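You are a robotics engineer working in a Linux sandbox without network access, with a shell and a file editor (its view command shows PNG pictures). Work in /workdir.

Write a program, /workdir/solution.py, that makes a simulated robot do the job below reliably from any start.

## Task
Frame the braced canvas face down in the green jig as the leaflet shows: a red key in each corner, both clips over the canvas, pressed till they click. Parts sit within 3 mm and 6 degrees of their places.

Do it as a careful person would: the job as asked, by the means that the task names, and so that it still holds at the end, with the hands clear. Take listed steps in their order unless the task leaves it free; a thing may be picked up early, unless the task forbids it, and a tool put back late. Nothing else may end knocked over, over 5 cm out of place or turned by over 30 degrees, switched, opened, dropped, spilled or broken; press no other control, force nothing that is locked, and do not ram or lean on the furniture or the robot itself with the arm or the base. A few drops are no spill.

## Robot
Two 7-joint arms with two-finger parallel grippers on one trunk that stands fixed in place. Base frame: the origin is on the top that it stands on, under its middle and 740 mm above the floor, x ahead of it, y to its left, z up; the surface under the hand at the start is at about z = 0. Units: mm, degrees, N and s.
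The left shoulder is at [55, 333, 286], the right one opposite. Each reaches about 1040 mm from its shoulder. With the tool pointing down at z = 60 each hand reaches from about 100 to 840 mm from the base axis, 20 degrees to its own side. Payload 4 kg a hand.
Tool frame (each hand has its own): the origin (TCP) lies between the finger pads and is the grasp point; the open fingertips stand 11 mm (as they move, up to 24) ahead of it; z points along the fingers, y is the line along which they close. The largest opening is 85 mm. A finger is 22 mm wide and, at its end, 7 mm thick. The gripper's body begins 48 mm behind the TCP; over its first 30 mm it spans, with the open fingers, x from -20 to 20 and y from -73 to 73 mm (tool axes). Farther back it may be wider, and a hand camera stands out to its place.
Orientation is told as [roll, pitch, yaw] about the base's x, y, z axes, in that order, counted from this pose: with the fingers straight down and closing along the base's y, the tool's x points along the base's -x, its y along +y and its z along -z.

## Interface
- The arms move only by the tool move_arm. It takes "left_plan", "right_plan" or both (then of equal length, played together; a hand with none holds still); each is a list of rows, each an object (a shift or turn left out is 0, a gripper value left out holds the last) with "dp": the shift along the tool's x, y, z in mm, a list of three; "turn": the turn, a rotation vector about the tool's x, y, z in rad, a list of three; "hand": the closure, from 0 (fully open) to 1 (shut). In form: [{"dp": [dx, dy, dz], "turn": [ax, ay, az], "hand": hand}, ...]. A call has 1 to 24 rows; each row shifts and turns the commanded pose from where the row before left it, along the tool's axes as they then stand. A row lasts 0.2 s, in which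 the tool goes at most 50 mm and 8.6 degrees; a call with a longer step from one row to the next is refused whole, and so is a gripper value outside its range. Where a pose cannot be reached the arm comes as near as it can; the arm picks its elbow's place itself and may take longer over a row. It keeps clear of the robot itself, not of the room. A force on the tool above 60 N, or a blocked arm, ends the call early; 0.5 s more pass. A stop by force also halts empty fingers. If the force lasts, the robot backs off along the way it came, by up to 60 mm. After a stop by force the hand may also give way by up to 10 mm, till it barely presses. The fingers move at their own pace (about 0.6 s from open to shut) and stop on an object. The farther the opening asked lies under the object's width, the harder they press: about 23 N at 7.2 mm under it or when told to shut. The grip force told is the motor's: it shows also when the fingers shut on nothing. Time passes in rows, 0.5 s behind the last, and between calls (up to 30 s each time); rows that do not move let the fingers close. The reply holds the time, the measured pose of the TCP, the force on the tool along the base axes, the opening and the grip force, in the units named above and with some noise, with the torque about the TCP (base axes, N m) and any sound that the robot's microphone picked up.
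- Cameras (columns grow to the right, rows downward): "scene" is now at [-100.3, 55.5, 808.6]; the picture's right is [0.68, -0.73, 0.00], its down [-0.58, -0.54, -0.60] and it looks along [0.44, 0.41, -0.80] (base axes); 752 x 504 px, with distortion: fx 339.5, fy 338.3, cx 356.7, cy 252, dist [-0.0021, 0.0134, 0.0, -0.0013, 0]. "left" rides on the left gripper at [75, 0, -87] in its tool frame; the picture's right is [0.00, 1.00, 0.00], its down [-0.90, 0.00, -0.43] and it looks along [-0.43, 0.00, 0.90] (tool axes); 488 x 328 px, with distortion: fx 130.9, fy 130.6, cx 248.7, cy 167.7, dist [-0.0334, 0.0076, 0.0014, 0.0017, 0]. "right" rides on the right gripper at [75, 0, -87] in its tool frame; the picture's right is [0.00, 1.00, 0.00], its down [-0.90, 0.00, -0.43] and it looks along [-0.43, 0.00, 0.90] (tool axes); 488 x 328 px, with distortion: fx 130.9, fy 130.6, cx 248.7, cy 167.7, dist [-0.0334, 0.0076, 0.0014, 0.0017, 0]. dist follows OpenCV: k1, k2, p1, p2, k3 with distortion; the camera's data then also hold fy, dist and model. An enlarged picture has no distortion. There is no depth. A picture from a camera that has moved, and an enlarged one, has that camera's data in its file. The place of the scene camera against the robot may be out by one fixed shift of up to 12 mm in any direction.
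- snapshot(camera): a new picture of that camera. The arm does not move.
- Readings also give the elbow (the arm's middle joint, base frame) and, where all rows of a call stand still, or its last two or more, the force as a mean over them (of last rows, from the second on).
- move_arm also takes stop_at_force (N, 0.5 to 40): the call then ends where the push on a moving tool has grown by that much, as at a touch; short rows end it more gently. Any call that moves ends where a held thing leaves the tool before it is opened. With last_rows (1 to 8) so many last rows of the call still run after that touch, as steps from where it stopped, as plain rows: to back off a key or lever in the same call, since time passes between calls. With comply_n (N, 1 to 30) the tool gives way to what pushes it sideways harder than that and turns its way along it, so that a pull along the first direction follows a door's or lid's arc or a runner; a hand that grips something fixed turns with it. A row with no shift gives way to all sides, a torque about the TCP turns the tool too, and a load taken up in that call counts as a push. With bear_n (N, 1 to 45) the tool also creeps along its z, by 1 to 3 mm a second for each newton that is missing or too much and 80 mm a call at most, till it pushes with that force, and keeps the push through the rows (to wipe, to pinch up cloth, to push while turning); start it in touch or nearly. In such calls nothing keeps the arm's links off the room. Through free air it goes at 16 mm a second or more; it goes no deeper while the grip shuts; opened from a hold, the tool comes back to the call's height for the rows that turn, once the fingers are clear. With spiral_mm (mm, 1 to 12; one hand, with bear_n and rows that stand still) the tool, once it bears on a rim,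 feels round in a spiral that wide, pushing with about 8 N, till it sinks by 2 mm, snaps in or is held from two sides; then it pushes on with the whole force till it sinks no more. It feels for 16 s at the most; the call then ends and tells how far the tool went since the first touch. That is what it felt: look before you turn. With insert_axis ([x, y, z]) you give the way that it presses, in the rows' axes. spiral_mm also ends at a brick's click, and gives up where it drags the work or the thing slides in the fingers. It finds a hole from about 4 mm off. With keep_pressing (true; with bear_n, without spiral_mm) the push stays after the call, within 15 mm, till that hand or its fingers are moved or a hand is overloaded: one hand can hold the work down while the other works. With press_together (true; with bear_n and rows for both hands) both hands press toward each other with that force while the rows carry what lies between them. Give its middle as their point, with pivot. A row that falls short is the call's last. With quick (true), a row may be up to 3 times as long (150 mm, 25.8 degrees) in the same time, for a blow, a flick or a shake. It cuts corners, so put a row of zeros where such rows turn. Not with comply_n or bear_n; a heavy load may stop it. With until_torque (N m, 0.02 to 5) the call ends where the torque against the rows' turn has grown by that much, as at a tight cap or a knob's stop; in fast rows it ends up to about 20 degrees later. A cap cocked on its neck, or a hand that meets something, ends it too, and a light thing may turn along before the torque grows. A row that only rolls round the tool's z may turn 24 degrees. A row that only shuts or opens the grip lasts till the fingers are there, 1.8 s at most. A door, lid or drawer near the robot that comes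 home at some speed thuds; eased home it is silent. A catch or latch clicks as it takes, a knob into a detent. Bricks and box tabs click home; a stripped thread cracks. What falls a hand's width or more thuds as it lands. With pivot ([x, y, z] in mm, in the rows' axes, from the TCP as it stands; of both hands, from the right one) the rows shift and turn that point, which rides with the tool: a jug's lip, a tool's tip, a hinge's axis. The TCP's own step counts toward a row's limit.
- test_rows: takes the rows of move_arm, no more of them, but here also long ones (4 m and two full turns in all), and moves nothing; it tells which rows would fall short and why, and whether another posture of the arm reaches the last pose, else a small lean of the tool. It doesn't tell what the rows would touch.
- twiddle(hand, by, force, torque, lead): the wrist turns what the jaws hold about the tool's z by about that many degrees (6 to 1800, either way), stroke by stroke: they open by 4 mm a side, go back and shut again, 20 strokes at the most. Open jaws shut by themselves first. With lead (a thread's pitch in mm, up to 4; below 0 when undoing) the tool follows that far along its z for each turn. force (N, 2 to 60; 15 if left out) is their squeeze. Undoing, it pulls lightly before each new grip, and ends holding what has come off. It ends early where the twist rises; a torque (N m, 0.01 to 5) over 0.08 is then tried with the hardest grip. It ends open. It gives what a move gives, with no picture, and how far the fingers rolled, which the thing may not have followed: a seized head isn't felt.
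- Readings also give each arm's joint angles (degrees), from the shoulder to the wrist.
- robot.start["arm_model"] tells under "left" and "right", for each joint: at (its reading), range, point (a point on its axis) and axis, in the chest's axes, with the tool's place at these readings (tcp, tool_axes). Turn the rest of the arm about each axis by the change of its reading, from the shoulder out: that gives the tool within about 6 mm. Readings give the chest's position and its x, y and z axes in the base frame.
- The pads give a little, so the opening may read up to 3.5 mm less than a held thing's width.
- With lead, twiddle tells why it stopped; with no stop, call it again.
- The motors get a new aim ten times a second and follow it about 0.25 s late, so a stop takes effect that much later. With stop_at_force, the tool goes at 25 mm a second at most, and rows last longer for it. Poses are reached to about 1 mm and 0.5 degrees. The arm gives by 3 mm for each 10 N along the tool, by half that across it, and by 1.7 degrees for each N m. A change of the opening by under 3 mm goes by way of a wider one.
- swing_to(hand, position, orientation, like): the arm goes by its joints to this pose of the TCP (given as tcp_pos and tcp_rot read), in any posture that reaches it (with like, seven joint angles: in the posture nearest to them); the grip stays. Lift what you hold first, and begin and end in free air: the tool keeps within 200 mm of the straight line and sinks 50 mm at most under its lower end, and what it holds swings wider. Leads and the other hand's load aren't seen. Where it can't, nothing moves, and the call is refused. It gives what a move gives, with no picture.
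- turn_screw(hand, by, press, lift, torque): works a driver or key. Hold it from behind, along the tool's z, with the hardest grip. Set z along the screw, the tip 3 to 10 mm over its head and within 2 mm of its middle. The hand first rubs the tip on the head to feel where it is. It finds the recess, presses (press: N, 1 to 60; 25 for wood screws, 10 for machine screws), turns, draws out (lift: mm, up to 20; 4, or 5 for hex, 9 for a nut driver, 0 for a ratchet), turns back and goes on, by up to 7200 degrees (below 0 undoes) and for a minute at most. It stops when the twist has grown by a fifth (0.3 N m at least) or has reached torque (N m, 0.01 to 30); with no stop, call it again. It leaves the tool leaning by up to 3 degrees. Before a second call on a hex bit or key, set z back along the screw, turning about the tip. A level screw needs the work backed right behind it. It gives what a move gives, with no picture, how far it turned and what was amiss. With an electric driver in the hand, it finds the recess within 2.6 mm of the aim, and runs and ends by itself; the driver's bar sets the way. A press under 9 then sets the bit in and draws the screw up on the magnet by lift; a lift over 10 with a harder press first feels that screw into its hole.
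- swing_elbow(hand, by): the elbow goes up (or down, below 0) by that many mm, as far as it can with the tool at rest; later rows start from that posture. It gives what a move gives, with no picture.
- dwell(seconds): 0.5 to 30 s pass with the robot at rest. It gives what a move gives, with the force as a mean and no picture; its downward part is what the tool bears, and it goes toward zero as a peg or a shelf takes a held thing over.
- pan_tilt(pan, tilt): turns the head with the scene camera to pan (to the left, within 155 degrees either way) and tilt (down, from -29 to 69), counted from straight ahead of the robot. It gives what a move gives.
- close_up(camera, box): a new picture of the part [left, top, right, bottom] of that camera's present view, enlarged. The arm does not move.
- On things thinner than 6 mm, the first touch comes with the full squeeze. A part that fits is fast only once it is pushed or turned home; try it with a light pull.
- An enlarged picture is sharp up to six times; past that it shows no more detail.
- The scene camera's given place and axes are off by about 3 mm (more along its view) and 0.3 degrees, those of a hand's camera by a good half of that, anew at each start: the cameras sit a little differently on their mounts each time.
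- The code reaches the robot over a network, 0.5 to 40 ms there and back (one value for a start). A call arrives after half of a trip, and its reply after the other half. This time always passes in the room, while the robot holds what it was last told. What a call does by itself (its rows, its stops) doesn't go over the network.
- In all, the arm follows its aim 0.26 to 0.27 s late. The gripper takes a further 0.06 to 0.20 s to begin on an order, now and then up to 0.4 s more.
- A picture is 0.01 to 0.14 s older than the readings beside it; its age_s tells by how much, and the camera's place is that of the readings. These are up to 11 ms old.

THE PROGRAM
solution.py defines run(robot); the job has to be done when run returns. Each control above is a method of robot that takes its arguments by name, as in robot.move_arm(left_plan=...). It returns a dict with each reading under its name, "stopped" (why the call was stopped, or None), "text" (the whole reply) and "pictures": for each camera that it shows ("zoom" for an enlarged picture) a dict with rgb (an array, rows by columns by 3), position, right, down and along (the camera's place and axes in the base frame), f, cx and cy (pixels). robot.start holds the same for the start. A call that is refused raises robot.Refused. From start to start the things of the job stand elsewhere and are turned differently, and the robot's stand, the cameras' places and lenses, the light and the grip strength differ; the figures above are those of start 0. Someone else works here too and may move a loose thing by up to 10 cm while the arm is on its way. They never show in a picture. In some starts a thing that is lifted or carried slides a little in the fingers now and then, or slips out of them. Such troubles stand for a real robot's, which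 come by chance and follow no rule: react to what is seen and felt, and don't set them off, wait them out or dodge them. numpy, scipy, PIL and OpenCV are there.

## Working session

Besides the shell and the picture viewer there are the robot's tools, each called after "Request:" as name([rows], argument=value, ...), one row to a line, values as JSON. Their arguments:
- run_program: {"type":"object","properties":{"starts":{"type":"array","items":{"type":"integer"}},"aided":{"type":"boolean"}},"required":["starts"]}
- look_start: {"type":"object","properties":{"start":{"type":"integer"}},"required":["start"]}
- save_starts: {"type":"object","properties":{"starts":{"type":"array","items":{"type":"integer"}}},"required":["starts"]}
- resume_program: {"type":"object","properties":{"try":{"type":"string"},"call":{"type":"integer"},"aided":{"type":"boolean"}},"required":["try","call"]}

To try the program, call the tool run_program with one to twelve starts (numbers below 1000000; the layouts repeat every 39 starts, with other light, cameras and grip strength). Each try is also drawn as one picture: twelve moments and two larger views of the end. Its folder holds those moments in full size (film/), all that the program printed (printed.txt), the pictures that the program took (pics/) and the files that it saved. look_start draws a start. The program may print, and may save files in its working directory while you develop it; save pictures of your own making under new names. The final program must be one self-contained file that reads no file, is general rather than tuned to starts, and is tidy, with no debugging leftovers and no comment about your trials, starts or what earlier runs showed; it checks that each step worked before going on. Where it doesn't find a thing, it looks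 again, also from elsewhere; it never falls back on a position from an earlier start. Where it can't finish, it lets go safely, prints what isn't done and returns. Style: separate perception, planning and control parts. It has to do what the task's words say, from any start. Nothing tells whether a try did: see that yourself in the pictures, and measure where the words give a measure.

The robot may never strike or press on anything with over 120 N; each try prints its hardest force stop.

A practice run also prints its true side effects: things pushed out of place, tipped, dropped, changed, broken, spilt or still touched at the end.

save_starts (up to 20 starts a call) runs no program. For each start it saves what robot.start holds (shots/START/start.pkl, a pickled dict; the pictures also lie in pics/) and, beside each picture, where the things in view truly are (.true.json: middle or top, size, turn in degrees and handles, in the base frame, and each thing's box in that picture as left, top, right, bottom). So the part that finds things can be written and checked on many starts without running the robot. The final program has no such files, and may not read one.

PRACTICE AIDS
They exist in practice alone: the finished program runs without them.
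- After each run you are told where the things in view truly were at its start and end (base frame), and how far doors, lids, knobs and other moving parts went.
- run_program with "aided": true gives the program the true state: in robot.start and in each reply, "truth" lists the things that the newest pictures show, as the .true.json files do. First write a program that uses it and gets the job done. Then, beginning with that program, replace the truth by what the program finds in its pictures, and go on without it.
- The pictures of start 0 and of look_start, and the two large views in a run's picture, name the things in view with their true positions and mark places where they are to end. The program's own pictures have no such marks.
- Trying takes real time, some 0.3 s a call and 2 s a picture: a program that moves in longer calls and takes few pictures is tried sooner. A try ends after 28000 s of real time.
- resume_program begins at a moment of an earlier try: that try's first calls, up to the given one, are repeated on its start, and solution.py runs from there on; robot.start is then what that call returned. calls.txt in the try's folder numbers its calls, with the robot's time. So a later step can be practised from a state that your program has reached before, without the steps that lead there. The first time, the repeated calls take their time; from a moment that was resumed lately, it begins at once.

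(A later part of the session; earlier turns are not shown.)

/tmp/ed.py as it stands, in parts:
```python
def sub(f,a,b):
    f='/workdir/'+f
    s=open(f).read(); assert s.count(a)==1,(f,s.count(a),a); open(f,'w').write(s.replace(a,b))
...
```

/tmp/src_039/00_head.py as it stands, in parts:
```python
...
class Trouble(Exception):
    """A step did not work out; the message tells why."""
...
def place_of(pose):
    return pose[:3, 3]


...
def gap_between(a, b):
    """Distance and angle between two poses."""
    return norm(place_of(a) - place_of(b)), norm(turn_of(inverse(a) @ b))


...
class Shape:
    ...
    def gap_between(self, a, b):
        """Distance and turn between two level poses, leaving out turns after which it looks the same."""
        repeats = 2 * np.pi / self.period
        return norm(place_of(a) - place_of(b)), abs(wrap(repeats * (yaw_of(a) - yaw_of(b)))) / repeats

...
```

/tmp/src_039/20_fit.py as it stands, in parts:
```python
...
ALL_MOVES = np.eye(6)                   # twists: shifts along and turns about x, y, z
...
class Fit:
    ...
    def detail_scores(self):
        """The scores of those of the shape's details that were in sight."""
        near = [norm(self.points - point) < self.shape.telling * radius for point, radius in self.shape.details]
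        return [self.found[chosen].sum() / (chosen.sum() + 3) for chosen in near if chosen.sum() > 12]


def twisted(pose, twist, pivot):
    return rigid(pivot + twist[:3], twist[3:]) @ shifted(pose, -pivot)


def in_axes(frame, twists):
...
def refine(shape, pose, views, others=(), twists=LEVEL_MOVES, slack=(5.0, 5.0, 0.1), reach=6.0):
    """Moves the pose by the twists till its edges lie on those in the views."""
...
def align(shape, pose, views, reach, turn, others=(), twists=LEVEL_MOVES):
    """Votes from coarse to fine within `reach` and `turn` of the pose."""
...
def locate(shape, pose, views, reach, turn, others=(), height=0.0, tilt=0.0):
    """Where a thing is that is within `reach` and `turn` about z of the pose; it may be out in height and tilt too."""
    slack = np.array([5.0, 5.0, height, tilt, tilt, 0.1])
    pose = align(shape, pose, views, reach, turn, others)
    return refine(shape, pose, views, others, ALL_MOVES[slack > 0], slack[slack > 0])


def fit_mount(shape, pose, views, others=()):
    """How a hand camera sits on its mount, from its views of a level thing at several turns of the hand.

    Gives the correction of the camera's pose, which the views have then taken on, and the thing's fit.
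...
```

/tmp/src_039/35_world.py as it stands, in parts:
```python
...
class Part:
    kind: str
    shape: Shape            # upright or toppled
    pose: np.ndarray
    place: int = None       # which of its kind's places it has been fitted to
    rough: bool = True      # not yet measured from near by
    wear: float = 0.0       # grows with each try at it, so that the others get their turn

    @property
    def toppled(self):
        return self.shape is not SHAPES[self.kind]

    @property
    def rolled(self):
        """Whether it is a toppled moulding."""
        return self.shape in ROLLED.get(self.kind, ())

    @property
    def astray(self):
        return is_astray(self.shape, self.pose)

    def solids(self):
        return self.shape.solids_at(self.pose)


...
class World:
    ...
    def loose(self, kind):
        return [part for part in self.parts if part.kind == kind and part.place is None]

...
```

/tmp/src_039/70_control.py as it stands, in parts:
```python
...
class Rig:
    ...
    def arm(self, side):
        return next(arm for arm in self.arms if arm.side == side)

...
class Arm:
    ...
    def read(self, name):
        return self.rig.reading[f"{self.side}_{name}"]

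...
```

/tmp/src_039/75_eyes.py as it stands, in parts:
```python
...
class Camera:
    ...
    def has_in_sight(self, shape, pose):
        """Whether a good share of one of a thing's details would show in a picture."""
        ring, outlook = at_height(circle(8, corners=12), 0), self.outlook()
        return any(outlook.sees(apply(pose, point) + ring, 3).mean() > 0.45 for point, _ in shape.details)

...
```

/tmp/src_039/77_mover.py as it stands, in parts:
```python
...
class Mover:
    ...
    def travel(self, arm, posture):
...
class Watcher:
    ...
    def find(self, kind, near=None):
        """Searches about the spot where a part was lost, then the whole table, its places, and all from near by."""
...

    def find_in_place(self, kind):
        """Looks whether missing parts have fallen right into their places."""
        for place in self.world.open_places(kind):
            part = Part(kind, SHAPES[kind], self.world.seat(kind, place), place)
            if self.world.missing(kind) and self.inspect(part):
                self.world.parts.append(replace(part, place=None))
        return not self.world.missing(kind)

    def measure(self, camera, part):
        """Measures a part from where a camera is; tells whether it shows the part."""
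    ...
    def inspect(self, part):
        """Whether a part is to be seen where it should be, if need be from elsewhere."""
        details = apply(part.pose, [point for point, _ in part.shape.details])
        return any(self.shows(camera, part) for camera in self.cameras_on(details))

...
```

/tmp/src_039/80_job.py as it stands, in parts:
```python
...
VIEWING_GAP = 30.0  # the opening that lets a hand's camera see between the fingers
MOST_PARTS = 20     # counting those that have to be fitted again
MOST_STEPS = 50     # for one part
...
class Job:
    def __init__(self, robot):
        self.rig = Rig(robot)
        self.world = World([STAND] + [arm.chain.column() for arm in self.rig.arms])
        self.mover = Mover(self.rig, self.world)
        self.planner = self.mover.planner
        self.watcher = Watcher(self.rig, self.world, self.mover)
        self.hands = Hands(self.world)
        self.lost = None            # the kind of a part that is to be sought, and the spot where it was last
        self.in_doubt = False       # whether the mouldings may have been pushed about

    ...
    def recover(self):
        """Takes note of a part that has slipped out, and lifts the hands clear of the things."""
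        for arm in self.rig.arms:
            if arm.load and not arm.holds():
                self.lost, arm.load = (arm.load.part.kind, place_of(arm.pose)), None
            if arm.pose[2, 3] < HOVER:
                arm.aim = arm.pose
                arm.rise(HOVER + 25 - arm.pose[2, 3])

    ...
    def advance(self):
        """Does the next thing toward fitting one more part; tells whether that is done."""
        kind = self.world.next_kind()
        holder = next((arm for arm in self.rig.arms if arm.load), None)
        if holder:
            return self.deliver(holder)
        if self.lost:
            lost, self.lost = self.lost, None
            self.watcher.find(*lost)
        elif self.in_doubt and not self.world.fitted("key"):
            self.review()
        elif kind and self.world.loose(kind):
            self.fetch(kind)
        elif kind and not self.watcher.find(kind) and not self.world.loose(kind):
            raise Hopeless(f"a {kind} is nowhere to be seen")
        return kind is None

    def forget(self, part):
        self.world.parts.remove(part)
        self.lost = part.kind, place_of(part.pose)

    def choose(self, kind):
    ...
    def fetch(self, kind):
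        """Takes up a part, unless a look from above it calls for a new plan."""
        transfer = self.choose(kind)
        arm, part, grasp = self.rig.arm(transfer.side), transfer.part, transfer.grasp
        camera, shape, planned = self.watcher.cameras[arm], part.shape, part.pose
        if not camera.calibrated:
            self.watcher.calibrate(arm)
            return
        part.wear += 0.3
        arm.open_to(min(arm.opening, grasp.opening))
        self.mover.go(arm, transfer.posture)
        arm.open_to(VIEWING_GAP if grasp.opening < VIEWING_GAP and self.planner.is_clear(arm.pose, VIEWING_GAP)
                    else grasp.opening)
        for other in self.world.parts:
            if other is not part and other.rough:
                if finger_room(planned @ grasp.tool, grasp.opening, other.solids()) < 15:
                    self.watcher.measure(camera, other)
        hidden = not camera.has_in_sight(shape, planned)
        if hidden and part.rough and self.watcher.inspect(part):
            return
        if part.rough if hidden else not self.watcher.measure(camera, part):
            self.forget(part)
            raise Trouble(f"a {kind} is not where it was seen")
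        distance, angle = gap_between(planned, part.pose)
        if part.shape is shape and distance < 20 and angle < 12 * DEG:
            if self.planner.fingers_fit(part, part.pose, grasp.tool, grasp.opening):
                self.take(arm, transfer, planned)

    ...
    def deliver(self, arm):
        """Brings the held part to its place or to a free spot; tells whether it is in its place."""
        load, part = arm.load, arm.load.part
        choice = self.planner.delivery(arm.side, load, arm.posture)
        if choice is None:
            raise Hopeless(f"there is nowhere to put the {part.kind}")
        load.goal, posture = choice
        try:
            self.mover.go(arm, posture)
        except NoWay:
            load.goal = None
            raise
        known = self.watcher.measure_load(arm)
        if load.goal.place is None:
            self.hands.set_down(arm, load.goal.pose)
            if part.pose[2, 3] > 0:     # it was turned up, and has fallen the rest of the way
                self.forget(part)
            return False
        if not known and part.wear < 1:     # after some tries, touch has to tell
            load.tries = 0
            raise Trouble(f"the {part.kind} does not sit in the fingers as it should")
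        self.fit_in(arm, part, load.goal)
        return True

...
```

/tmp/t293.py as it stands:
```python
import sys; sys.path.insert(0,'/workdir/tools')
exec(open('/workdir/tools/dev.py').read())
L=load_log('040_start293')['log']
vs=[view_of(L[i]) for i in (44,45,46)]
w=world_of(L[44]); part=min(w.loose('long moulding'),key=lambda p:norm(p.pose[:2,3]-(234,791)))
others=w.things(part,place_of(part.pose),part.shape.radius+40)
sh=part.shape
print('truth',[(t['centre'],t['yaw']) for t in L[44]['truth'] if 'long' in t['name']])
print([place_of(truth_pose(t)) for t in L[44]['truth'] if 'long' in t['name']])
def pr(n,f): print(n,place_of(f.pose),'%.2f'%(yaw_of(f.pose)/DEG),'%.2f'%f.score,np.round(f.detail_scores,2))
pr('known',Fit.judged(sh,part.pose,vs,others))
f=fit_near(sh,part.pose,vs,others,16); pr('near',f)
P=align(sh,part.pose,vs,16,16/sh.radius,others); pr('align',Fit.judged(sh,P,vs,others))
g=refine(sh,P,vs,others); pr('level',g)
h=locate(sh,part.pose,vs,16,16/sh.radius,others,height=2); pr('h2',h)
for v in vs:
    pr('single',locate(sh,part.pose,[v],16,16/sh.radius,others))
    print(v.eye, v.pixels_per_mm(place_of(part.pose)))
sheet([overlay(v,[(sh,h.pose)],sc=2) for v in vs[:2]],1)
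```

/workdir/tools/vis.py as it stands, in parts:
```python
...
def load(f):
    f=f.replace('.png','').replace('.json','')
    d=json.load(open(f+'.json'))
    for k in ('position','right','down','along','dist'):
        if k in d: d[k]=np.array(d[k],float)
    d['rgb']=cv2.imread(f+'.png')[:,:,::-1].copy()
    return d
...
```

View /workdir/view/a.png

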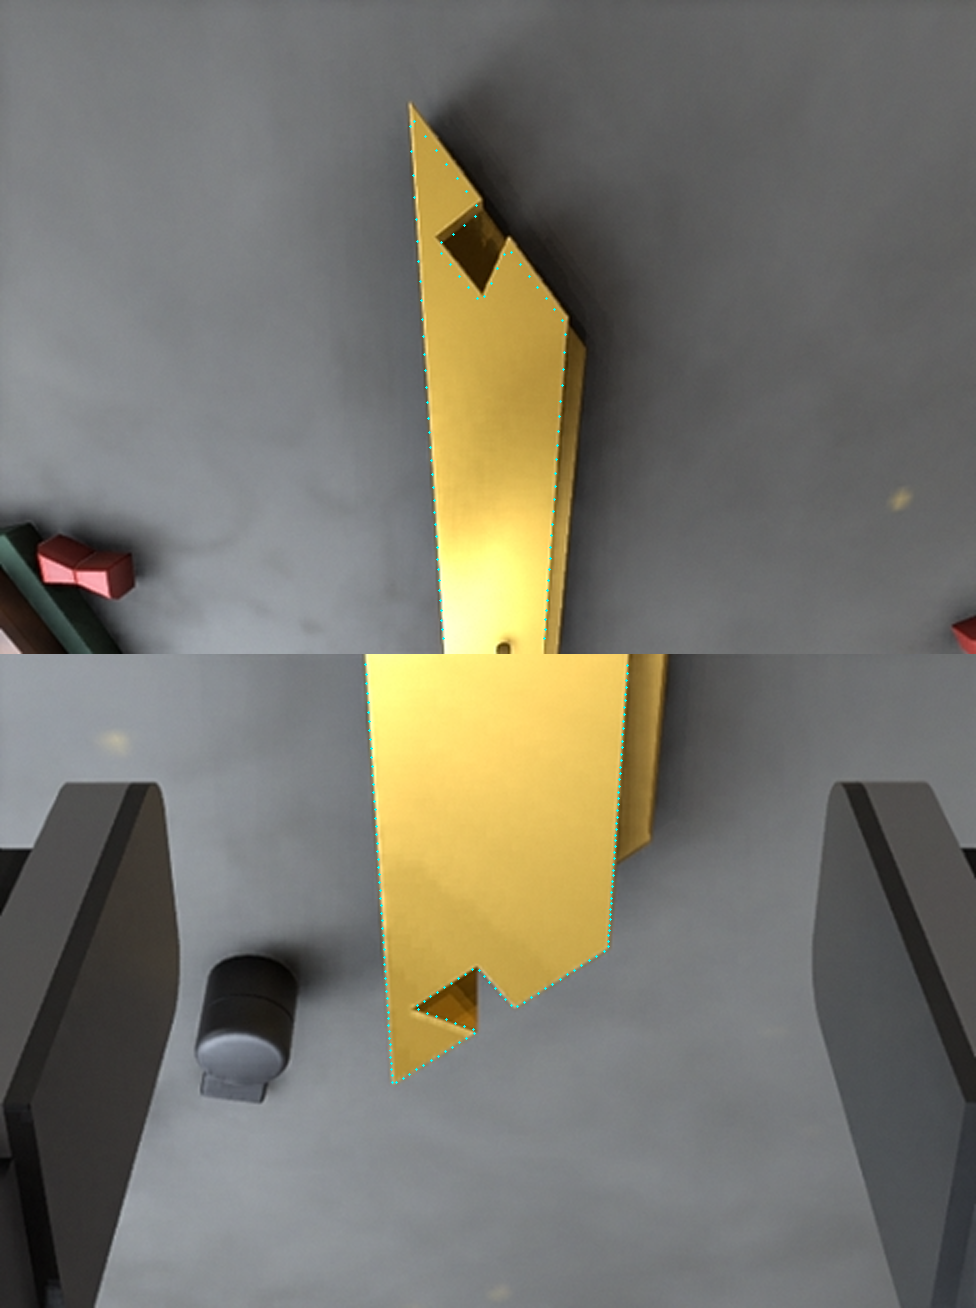

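```bash
cd /workdir; cat src/60_planning.py | sed -n 130,555p
```

```text
            if onward[0] < 0:
                break
            way = [0]
            while way[-1] != 1:
                way.append(onward[way[-1]])
            for leg in set(zip(way, way[1:])) - free:
                if self.passable(*nodes[list(leg)], gently):
                    free.add(leg)
                else:
                    lengths[leg] = lengths[leg[::-1]] = np.inf
            if free.issuperset(zip(way, way[1:])):
                return list(nodes[way[1:]])
        return None

    def explore(self, start, end, random):
        """Finds a way through a tight spot by growing trees of short swings from both ends till they meet."""
        trees = [[start]], [[end]]
        for turn in range(3000):
            own, other = trees[turn % 2], trees[1 - turn % 2]
            target = start + random.uniform() * (end - start) + random.normal(0, 0.9, 7)
            branch = own[norm(np.array([way[-1] for way in own]) - target).argmin()]
            step = branch[-1] + random.uniform(0.1, 0.8) * unit(target - branch[-1])
            if self.is_free(step) and self.passable(branch[-1], step, False):
                own.append(branch + [step])
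                back = other[norm(np.array([way[-1] for way in other]) - step).argmin()]
                if self.passable(step, back[-1], False):
                    way = own[-1] + back[::-1]
                    return self.shortened(way[::-1] if turn % 2 else way)
        return None

    def shortened(self, way):
        """Those postures after the first of a free way that cannot be skipped."""
        if len(way) == 1:
            return []
        last = max(i for i in range(1, len(way)) if i == 1 or self.passable(way[0], way[i], False))
        return [way[last]] + self.shortened(way[last:])


def travel(starts, ends):
    """The cost of going from each of some postures to each of some others."""
    return 0.4 * cdist(np.atleast_2d(starts), np.atleast_2d(ends), "chebyshev")


def resting_posture(world, chain, other_chain):
    """Upright, with the hand high up and turned away from the other arm as far as the walls allow."""
    outward = -np.sign(chain.shoulder[1])
    postures = np.array([(outward * swing, -8, 0, 62, 0, 100, 0) for swing in (40, 25, 10, -5, -20, -35, -50)]) * DEG
    room = Space(world, chain, other_chain.column()).clearance(postures)
    return postures[np.argmax(np.minimum(room, 30))]


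# ======================================================================================
# Planning, part 3: grasps, transfers and places to look from
# ======================================================================================

@dataclass
class Grip:
    """How a shape is taken."""
    lows: list          # (height of the fingertips over the part's underside, cost)
    top: float          # up to where the pads touch it
    ways: list          # (turn of the hand against the part in degrees, width between the pads, cost)
    offsets: list       # (along the pads, cost)
    tilt: float = 0.0   # of the hand toward the part's +y, in degrees; the other measures are tilted with it
    aside: float = 0.0  # of the hand along that y
    roll: float = 0.0   # how far a toppled moulding is then turned toward its -y side, in degrees


def either_way(*offsets):
    return [(0, 0)] + [(sign * offset, cost) for offset, cost in offsets for sign in (-1, 1)]


def across(width, cost=0.0):
    return [(yaw, width, cost) for yaw in (0, 180)]


def lengthwise(width, cost=0.0):
    return [(yaw, width, cost) for yaw in (-90, 90)]


def rolling_grip(shape, tilt, depth, roll):
    """Across, and only `depth` down the sides, so that the lower finger stays off the table when the hand turns."""
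    _, y, z = apply(rigid(turn=(tilt * DEG, 0, 0)), np.vstack([solid.corners for solid in shape.solids[:2]])).T
    low = min(z[side * y > (side * y).max() - 0.5].max() for side in (-1, 1)) - depth
    return Grip([(low, 0)], z.max(), across(np.ptp(y)), ALONG_MOULDING, tilt, (y.min() + y.max()) / 2, roll)


ALONG_MOULDING = either_way((22, 0.8), (44, 2.3))
MOULDING_GRIP = Grip([(9.5, 0), (BOARD_TOP + 3, 2.75)], MOULDING_HEIGHT, across(MOULDING_WIDTH), ALONG_MOULDING)
KNOB = 2 * CLIP_RADIUS
TO_CAMERA = [(-4, 0), (2, 1)]       # offsets that keep the pads off the table when a part is turned up
RISKY = 20.0                        # the cost of a grasp that is only tried when nothing else is left
GRIPS = {
    SHAPES["long moulding"]: MOULDING_GRIP,
    SHAPES["short moulding"]: MOULDING_GRIP,
    **{shape: rolling_grip(shape, *way) for shape, way in zip(
        ROLLED["long moulding"] + ROLLED["short moulding"],
        ((0, 11, 50), (0, 5.5, 43), (30, 6.5, 50), (24.3, 11, 70), (0, 11, 50), (15, 5.5, 61), (24.3, 11, 70)))},
    SHAPES["canvas"]: Grip([(5, 0)], CANVAS_HEIGHT, lengthwise(BRACE_WIDTH), either_way((15, 0.5))),
    SHAPES["key"]: Grip([(4.8, 0), (10, RISKY)], KEY_HEIGHT, lengthwise(2 * KEY[0]) + across(2 * KEY[1], 2.5),
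                        either_way((6, 4))),
    KEY_ON_SIDE: Grip([(3, 0)], 2 * KEY[1], across(2 * KEY[0]) + lengthwise(KEY_HEIGHT, 1), TO_CAMERA),
    KEY_ON_END: Grip([(3, 0)], 2 * KEY[0], across(2 * KEY[1]) + lengthwise(KEY_HEIGHT, 1), TO_CAMERA),
    SHAPES["clip"]: Grip([(5.5, 0)], CLIP_HEIGHT, [(yaw - 90, KNOB, abs(yaw) / 120) for yaw in range(-150, 181, 30)],
                         either_way((6, 4))),
    **{shape: Grip([(3, 0), (9.5, 2)], CLIP_HEIGHT, across(KNOB), TO_CAMERA) for shape in CLIPS_ON_TOP},
    **{shape: Grip([(3, 0), (5.5, 2)], KNOB, across(KNOB) + lengthwise(CLIP_HEIGHT, 2), either_way((8.5, 0), (11, 1)))
       for shape in CLIPS_ON_SIDE}}
LEANS = (0, 12, -12, 24, -24, 36, -36, 48, 60)      # above 0 the camera is on the upper side
RIGHTING = 72 * DEG     # how far a toppled key or clip is turned; it falls the rest of the way
SWEEP = 45.0            # how far the opening hand draws a rolled moulding on, so that it trips over
TURNING_HEIGHT = 14.0   # how far over the table such turns end
FINGER_MARGIN = 2.5
COLUMN_LIMITS = (59.5, 54.0)    # how near the robot lets the pads, and the rest of a gripper, come to a column's axis
RELEASE_PLAY = 8.0      # how much wider than the part the fingers open to let go of it


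@dataclass(eq=False)
class Grasp:
    tool: np.ndarray    # the tool's pose in the part's frame
    width: float        # of the part between the pads; 0 if the closed fingers only press on it
    opening: float      # on the way down
    cost: float


@dataclass(eq=False)
class Goal:
    pose: np.ndarray
    place: int = None   # None for a free spot on the table


@dataclass
class Transfer:
    cost: float
    side: str
    part: Part
    grasp: Grasp
    posture: np.ndarray     # hovering over the part
    goal: Goal


def pads_over(turned, opening, low, top):
    """The tool pose whose pads reach down to `low`, with what they cover below `top` about the z axis."""
    x, z = np.meshgrid(np.linspace(-PAD_HALF_WIDTH, PAD_HALF_WIDTH, 23), fingertip(opening) - np.arange(PAD_LENGTH))
    pad = apply(turned, np.c_[x.ravel(), np.zeros(x.size), z.ravel()])
    rise = low - pad[:, 2].min()
    x, y, _ = pad[pad[:, 2] + rise <= top].mean(0)
    return shifted(turned, (-x, -y, rise))


def leaning(yaw, lean):
    """The hand, turned about the vertical and leaning about its closing line, in degrees."""
    return flat(0, 0, 0, yaw * DEG) @ TOOL_DOWN @ rigid(turn=(0, lean * DEG, 0))


@lru_cache(maxsize=None)
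def grasps(shape):
    """All grasps of a shape, the best first."""
    grip, found = GRIPS[shape], []
    for (yaw, width, way_cost), (offset, offset_cost), (low, low_cost), lean in itertools.product(
            grip.ways, grip.offsets, grip.lows, LEANS):
        tool = shifted(pads_over(leaning(yaw, lean), width, low, grip.top), offset * flat(0, 0, 0, yaw * DEG)[:3, 0])
        tool = rigid(turn=(-grip.tilt * DEG, 0, 0)) @ shifted(tool, (0, grip.aside, 0))
        cost = way_cost + offset_cost + low_cost + (abs(lean) / 15) ** 1.5
        found += [Grasp(tool, width, width + 18, cost), Grasp(tool, width, width + 9, cost + 0.5)]
    return sorted(found, key=lambda grasp: grasp.cost)


@lru_cache(maxsize=None)
def touches(shape):
    """Ways to set the closed fingers on top of a shape, a little above it; beside the pin, if it has one."""
    height = max(solid.corners[:, 2].max() for solid in shape.solids[:2]) + FINGER_MARGIN + 0.5
    spots = (-25, 25) if shape is SHAPES["long moulding"] else (0,)
    found = []
    for x, yaw, lean, aside in itertools.product(spots, range(0, 360, 15), LEANS, (0, -4, 4)):
        tool = shifted(pads_over(leaning(yaw, lean), 0, height, height + 0.5), (x, 0, 0)) @ flat(0, aside)
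        found.append(Grasp(tool, 0, 0, abs(lean) / 12 + abs(aside) / 2))
    return sorted(found, key=lambda grasp: grasp.cost)


@lru_cache(maxsize=None)
def footprint(shape):
    """Points over the table that a part takes up with the fingers, and with the hand if that is to roll it over."""
    corners = shape.corners_at(np.eye(4))
    bodies = [Solid(corners), Solid(prism(circle(grasps(shape)[0].opening / 2 + 12, corners=8), 0, 1))]
    if GRIPS[shape].roll:
        bodies += [Solid(np.vstack([corners, corners - (0, SWEEP + 15, 0)])),
                   Solid(prism(rectangle(-60, 60, -190, 0), 0, 1))]
    points = np.vstack([body.points(6) for body in bodies]) * (1, 1, 0)
    return points[np.unique(np.round(points / 12), axis=0, return_index=True)[1]]


def is_on_edge(part, pose):
    """Whether this is the pose in which a toppled moulding is held to be tripped over."""
    return part.rolled and pose[2, 1] > 0.6


def sweep_from(pose):
    """The level shift that trips it over."""
    return -SWEEP * levelled(pose, 0)[:3, 1]


@lru_cache(maxsize=None)
def gripper_skin(opening):
    return np.vstack([solid.points(5) for solid in gripper_solids(opening)])


def finger_room(tool, opening, bodies, height=40.0):
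    """The least distance from the gripper, up to a height over the TCP, to the bodies."""
    points = apply(tool, gripper_skin(opening))
    points = points[points[:, 2] < tool[2, 3] + height]
    return min([body.distance(points).min(initial=np.inf) for body in bodies], default=np.inf)


def held_pose(part, grasp, tool):
    """A part's pose in the tool frame once the pads have squared it up and centred it."""
    x, _, z = apply(inverse(tool), place_of(part.pose))
    pose = inverse(grasp.tool)
    pose[[0, 2], 3] = x, z
    return pose


def lift_from(pose):
    return max(HOVER - pose[2, 3], 45.0)


class Planner:
    """Chooses what an arm is to do. While one arm works, the other is at rest."""

    def __init__(self, world, chains):
        self.world, self.chains = world, chains
        self.random = np.random.default_rng(0)

    def other_chain(self, side):
        return next(chain for name, chain in self.chains.items() if name != side)

    def rest(self, side):
        return resting_posture(self.world, self.chains[side], self.other_chain(side))

    def space(self, side):
        other = self.other_chain(side)
        return Space(self.world, self.chains[side], other.body(resting_posture(self.world, other, self.chains[side])))

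    def targets(self, part):
        """Where a part is wanted: in an open place or, if it is toppled, where it can be set up again."""
        turns = part.shape.like_turns
        if not part.toppled:
            return [Goal(self.world.seat(part.kind, place) @ turn, place)
                    for place in self.world.open_places(part.kind) for turn in turns]
        tilt = rigid(turn=(GRIPS[part.shape].roll * DEG, 0, 0) if part.rolled else (0, -RIGHTING, 0))
        tilt = shifted(tilt, (TURNING_HEIGHT - part.shape.corners_at(tilt)[:, 2].min()) * UP)
        if part.rolled:
            return [Goal(spot @ tilt) for spot in self.handiest(self.free_spots(part, 5), np.s_[:60:3])]
        spots = np.array([flat(x, y) for x, y in np.unique(self.free_spots(part, 45)[:, :2, 3], axis=0)])
        return [Goal(spot @ flat(0, 0, 0, yaw * DEG) @ tilt @ turn)
                for spot in self.handiest(spots, np.s_[:6:5]) for yaw in range(0, 360, 45) for turn in turns]

    def handiest(self, poses, ranks):
        """For each arm, the poses of these ranks when sorted by how easy they are to work at."""
        places = poses.reshape(-1, 4, 4)[:, :2, 3]
        costs = [np.abs(norm(places - chain.shoulder[:2]) - 560) + 0.3 * norm(places - self.world.jig[:2, 3])
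                 for chain in self.chains.values()]
        return [poses[i] for cost in costs for i in np.argsort(cost)[ranks]]

    def fingers_fit(self, part, pose, tool, opening):
        """Whether the open fingers would have room around the part, if it lay at the pose."""
        point = place_of(pose @ tool)
        bodies = self.world.things(part, point, 110) + part.shape.solids_at(pose) + [TABLE]
        return finger_room(pose @ tool, opening, bodies) > FINGER_MARGIN and all(
            self.is_clear(shifted(pose @ tool, lift * UP), opening) for lift in (0, lift_from(pose)))

    def is_clear(self, tool, opening):
        """Whether the gripper keeps off the leaflet and the robot's fixed parts."""
        near = [body for body in self.world.fixtures() if body.distance(place_of(tool)) < 130]
        skin, axes = gripper_skin(opening), [chain.shoulder[:2] for chain in self.chains.values()]
        limits = np.where(skin[:, 2] > fingertip(opening) - PAD_LENGTH, *COLUMN_LIMITS)
        return (np.all(cdist(axes, apply(tool, skin)[:, :2]) > limits)
                and finger_room(tool, opening, near, np.inf) > FINGER_MARGIN)

    def stances(self, space, part, pose, tool, opening):
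        onward = [sweep_from(pose) - TURNING_HEIGHT * UP] if is_on_edge(part, pose) else []
        postures, costs = space.stances(pose @ tool, lift_from(pose), onward)
        fit = len(postures) and self.fingers_fit(part, pose, tool, opening)
        return (postures, costs) if fit else (postures[:0], costs[:0])

    def deliveries(self, space, part, grasp, goals):
        """(goal, postures over it, their costs) for the goals that a part can be brought to in a grasp."""
        options = []
        for goal in goals:
            sinks = POCKET_DEPTH * (part.kind == "key" and goal.place is not None)      # further than the fingers go
            options.append((goal, *self.stances(space, part, shifted(goal.pose, sinks * UP), grasp.tool,
                                                grasp.width + RELEASE_PLAY)))
        return [option for option in options if len(option[1])]

    def direct(self, parts, goals, starts, choices, limit=np.inf):
        """The cheapest way to take one of the parts to one of the goals, in one of the grasps to choose from.

        `starts` holds, for each arm that may do it, its posture and the cost of calling on it.
        """
        best, spaces = None, {side: self.space(side) for side in starts}
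        for grasp, side in itertools.product(choices, starts) if goals else ():
            if grasp.cost > min(limit, best.grasp.cost + 1.2 if best else np.inf):
                break
            posture, first_cost = starts[side]
            picks = [(part, *self.stances(spaces[side], part, part.pose, grasp.tool, grasp.opening)) for part in parts]
            picks = [pick for pick in picks if len(pick[1])]
            puts = self.deliveries(spaces[side], picks[0][0], grasp, goals) if picks else []
            for (part, hovers, costs), (goal, overs, put_costs) in itertools.product(picks, puts):
                totals = (first_cost + grasp.cost + part.wear + costs + travel(posture, hovers)[0]
                          + (travel(hovers, overs) + put_costs).min(1))
                if best is None or totals.min() < best.cost:
                    best = Transfer(totals.min(), side, part, grasp, hovers[totals.argmin()], goal)
        return best

    def room_for(self, part, poses, outline):
        """For each of some poses of a part at one height, the room between an outline of it and all else."""
        world = self.world
        outlines = (outline * [1, 1, 0] + 3 * UP) @ poses[:, :3, :3].transpose(0, 2, 1) + poses[:, None, :3, 3]
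        things = [solid for solid in world.things(part) if solid.corners[:, 2].max() > poses[0, 2, 3] + 1]
        room = [body.distance(outlines) for body in things + world.furniture() + world.fixtures()]
        return np.min(room + [apply(inverse(world.jig), outlines)[..., 1] - world.front - 20], 0).min(1)

    def free_spots(self, part, room=12):
        """Poses on the table with room around them for the part and the fingers."""
        world = self.world
        spots = itertools.product(np.arange(world.left + 100, OWN_RIGHT - part.shape.radius, 40),
                                  np.arange(world.front + 80, world.back - 100, 40),
                                  np.arange(0, part.shape.period, np.pi / 4))
        poses = np.array([world.jig @ flat(x, y, 0, yaw) for x, y, yaw in spots])
        for stride in (9, 1):
            poses = poses[self.room_for(part, poses, footprint(part.shape)[::stride]) > room] if len(poses) else poses
        return poses

    def drag_goals(self, part, reach, play):
        """Spots, `reach` away, to which a part can be drawn untouched, and where the fingers have `play` around it."""
        spaces, spare, found = [self.space(side) for side in self.chains], min(reach / 4, play - 8), []
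        choices = [grasp for grasp in grasps(part.shape) if grasp.opening < grasp.width + 12][:80]
        for shift in at_height(circle(reach, corners=16), 0):
            way = np.array([shifted(part.pose, share * shift) for share in np.linspace(0, 1, 5 + reach // 10)])
            room = self.room_for(part, way, part.shape.skin)
            if room.min() > min(room[0], spare, 4) - 0.5 and room[-1] > spare and any(
                    len(self.stances(space, part, way[-1], grasp.tool, grasp.width + play)[0])
                    for grasp in choices for space in spaces):
                found.append((room[-1], Goal(way[-1])))
        return [goal for _, goal in sorted(found, key=lambda option: -option[0])[:4]]

    def finishers(self, part, targets, count=4):
        """The best (grasp, side) in which a part can be brought to one of its targets."""
        spaces = {side: self.space(side) for side in self.chains}
        return list(itertools.islice(((grasp, side) for grasp, side in itertools.product(grasps(part.shape), spaces)
                                      if self.deliveries(spaces[side], part, grasp, targets)), count))

    def staging_goals(self, part, first, finishers, count=8):
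        """Free spots in reach of the first arm at which the part can be taken in a finishing grasp."""
        spaces = {side: self.space(side) for side in self.chains}

        def awkwardness(pose):
            sides = {first, finishers[0][1]}
            return (max(abs(norm(pose[:2, 3] - self.chains[side].shoulder[:2]) - 460) for side in sides)
                    + 0.15 * norm(place_of(pose) - place_of(self.world.jig)))
        spots = sorted(self.free_spots(part), key=awkwardness)[:200]
        good = (Goal(pose) for pose in spots if any(
            len(self.stances(spaces[side], part, pose, grasp.tool, grasp.opening)[0]) for grasp, side in finishers))
        return list(itertools.islice(good, count))

    def transfer(self, parts, starts):
        """What to do next with one of some like parts: take it to a target or to a handier spot, or draw it free."""
        def cheapest(options):
            return min(filter(None, options), key=lambda option: option.cost, default=None)

        def staging(choices):
            return cheapest(self.direct([part], self.staging_goals(part, side, finishers), {side: start}, choices)
                            for part, (side, start) in itertools.product(parts, starts.items()))

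        def dragging(play):
            options = (cheapest(self.direct([part], self.drag_goals(part, reach, play), starts, touches(shape))
                                for part in parts) for reach in (45, 28, 80, 15, 160, 240))
            return next(filter(None, options), None)

        shape, targets = parts[0].shape, self.targets(parts[0])
        finishers = self.finishers(parts[0], targets)
        if not finishers:
            return None
        safe = [grasp for grasp in grasps(shape) if grasp.cost < RISKY]
        risky = grasps(shape)[len(safe):]
        return (self.direct(parts, targets, starts, safe, max(4.0, finishers[-1][0].cost + 0.1))
                or staging(safe)
                or self.direct(parts, targets, starts, safe)
                or dragging(23) or dragging(10)
                or staging(risky))

    def goals_for(self, side, load):
        """Lists of goals for a held part, the most wanted first."""
        part = load.part
        targets = self.targets(part)
        if load.goal:
            yield [goal for goal in [load.goal] if load.tries or goal.place is None]
            yield targets if load.tries else []
        finishers = self.finishers(part, targets)
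        yield self.staging_goals(part, side, finishers, 20) if finishers else []
        yield [Goal(pose) for pose in self.random.permutation(self.free_spots(part))[:150]]

    def delivery(self, side, load, posture):
        """Where to bring a held part, and the posture over that goal; None if there is nowhere."""
        for goals in self.goals_for(side, load):
            options = [(cost, goal, over)
                       for goal, overs, costs in self.deliveries(self.space(side), load.part, load.grasp, goals)
                       for over, cost in zip(overs, costs + travel(posture, overs)[0])]
            if options:
                return min(options, key=lambda option: option[0])[1:]
        return None

    def lookouts(self, side, points, distance, posture):
        """(cost, posture, yaw) from which a hand's camera looks at the points, the cheapest first."""
        space, points, found = self.space(side), np.atleast_2d(points), []
        for yaw, lean in itertools.product(range(-180, 180, 30), (0, 20, -20, -35)):
            tool = leaning(yaw, lean)
            tool = shifted(tool, points.mean(0) - apply(tool @ CAMERA_MOUNT, distance * SIGHT_LINE))
            postures, costs = space.stances(tool)
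            free = space.clearance(postures) > 8 if len(postures) else []
            if any(free):
                costs = costs[free] + travel(posture, postures[free])[0]
                best, eye = postures[free][costs.argmin()], place_of(tool @ CAMERA_MOUNT)
                bodies = self.world.fixtures() + [space.bodies, space.chain.body(best, with_hand=False)]
                hidden = np.any([body.hides(points + 5 * UP, eye) for body in bodies], 0).mean()
                found += [(costs.min() + abs(lean) / 30 + 8 * hidden, best, yaw * DEG)] if hidden < 0.8 else []
        return sorted(found, key=lambda lookout: lookout[0])
```

```bash
cd /workdir; cp -r src /tmp/src_040; cat > /tmp/e1.py <<'E'
exec(open('/tmp/ed.py').read())
sub('src/20_fit.py','''    pose = align(shape, pose, views, reach, turn, others)
    return refine(shape, pose, views, others, ALL_MOVES[slack > 0], slack[slack > 0])
''','''    pose = align(shape, pose, views, reach, turn, others)
    fit = refine(shape, pose, views, others, ALL_MOVES[slack > 0], slack[slack > 0])
    if not height and not tilt:
        return fit
    level = refine(shape, pose, views, others)
    return level if level.worth > fit.worth + 0.05 else fit
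''')
sub('src/20_fit.py','''        return [self.found[chosen].sum() / (chosen.sum() + 3) for chosen in near if chosen.sum() > 12]
''','''        return [self.found[chosen].sum() / (chosen.sum() + 3) for chosen in near if chosen.sum() > 12]

    @property
    def worth(self):
        """The mean of the score and that of the worst detail."""
        return (self.score + min(self.detail_scores, default=self.score)) / 2
''')
sub('src/80_job.py','''        self.lost = None            # the kind of a part that is to be sought, and the spot where it was last
''','''        self.lost = None            # a part that is to be sought about where it was last
''')
sub('src/80_job.py','''self.lost, arm.load = (arm.load.part.kind, place_of(arm.pose)), None''','''self.lost, arm.load = replace(arm.load.part, pose=arm.pose), None''')
sub('src/80_job.py','''            lost, self.lost = self.lost, None
            self.watcher.find(*lost)
''','''            lost, self.lost = self.lost, None
            self.watcher.find_again(lost)
''')
sub('src/80_job.py','''        self.lost = part.kind, place_of(part.pose)
''','''        self.lost = part
''')
sub('src/77_mover.py','''    def find_in_place(self, kind):
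''','''    def find_again(self, lost):
        """Searches for a part that was lost; if it turns up at the very same spot, the tries at it still count."""
        self.find(lost.kind, place_of(lost.pose))
        for part in self.world.loose(lost.kind):
            if gap_between(part.pose, lost.pose)[0] < 10:
                part.wear = lost.wear

    def find_in_place(self, kind):
''')
sub('src/80_job.py','''        hidden = not camera.has_in_sight(shape, planned)
        if hidden and part.rough and self.watcher.inspect(part):
            return
        if part.rough if hidden else not self.watcher.measure(camera, part):
            self.forget(part)
            raise Trouble(f"a {kind} is not where it was seen")
''','''        in_sight = camera.has_in_sight(shape, planned)
        if not (in_sight and self.watcher.measure(camera, part)):
            blind = not in_sight or part.wear > WORN        # then a look from elsewhere has to do
            if blind and part.rough and self.watcher.inspect(part):
                return
            if part.rough or not blind:
                self.forget(part)
                raise Trouble(f"a {kind} is not where it was seen")
''')
sub('src/80_job.py','''        if not known and part.wear < 1:     # after some tries, touch has to tell
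''','''        if not known and part.wear <= WORN:     # after some tries, touch has to tell
''')
sub('src/80_job.py','''        part.wear += 0.3
''','''        part.wear += 1
''')
sub('src/80_job.py','''MOST_PARTS = 20 ''','''WORN = 3            # after so many tries at a part, its looks from the hand above it count for less
MOST_PARTS = 20 ''')
sub('src/35_world.py','''    wear: float = 0.0       # grows with each try at it, so that the others get their turn
''','''    wear: int = 0           # the tries at it so far, which give other parts and other grasps their turn
''')
sub('src/60_planning.py','''                totals = (first_cost + grasp.cost + part.wear + costs + travel(posture, hovers)[0]
''','''                wear = part.wear * self.random.uniform(0.1, 0.5)
                totals = (first_cost + grasp.cost + wear + costs + travel(posture, hovers)[0]
''')
E
python3 /tmp/e1.py; python3 /tmp/t293.py; grep -n "lost" src/*.py tools/hook*.py
```

```text
truth [([71.0, 560.0, 15.0], -98.0), ([235.0, 795.0, 15.0], -10.0)]
[array([ 67.53, 560.49,   0.  ]), array([234.39, 791.55,   0.  ])]
known [234.37 791.02   0.  ] -10.13 0.77 [0.68 0.69]
near [234.11 791.66   0.  ] -10.08 0.91 [0.76 0.78]
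align [233.74 791.65   0.  ] -10.13 0.90 [0.68 0.75]
level [234.11 791.66   0.  ] -10.08 0.91 [0.76 0.78]
h2 [234.11 791.66   0.  ] -10.08 0.91 [0.76 0.78]
single [234.3  791.54   0.  ] -10.14 0.90 [0.77]
[143.09 806.86 175.51] 1.3523088045387497
single [233.88 791.22   0.  ] -9.81 0.90 [0.78]
[143.09 806.86 175.51] 3.961821440064391
single [236.35 790.9    0.  ] -10.01 0.88 []
[143.09 806.86 175.51] 3.057335664644288
src/77_mover.py:160:        self.once_lost = set()      # the kinds of which a part may lie anyhow
src/77_mover.py:279:        """Searches about the spot where a part was lost, then the whole table, its places, and all from near by."""
src/77_mover.py:282:            self.once_lost.add(kind)
src/77_mover.py:287:            found = kind not in self.once_lost and self.search([kind], points, fallen=False)
src/77_mover.py:295:    def find_again(self, lost):
src/77_mover.py:296:        """Searches for a part that was lost; if it turns up at the very same spot, the tries at it still count."""
src/77_mover.py:297:        self.find(lost.kind, place_of(lost.pose))
src/77_mover.py:298:        for part in self.world.loose(lost.kind):
src/77_mover.py:299:            if gap_between(part.pose, lost.pose)[0] < 10:
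src/77_mover.py:300:                part.wear = lost.wear
src/80_job.py:154:        self.lost = None            # a part that is to be sought about where it was last
src/80_job.py:186:                self.lost, arm.load = replace(arm.load.part, pose=arm.pose), None
src/80_job.py:202:        if self.lost:
src/80_job.py:203:            lost, self.lost = self.lost, None
src/80_job.py:204:            self.watcher.find_again(lost)
src/80_job.py:215:        self.lost = part
src/80_job.py:322:        """Looks at a part that was fitted. If it is not in its place, it counts as lost or loose again."""
```

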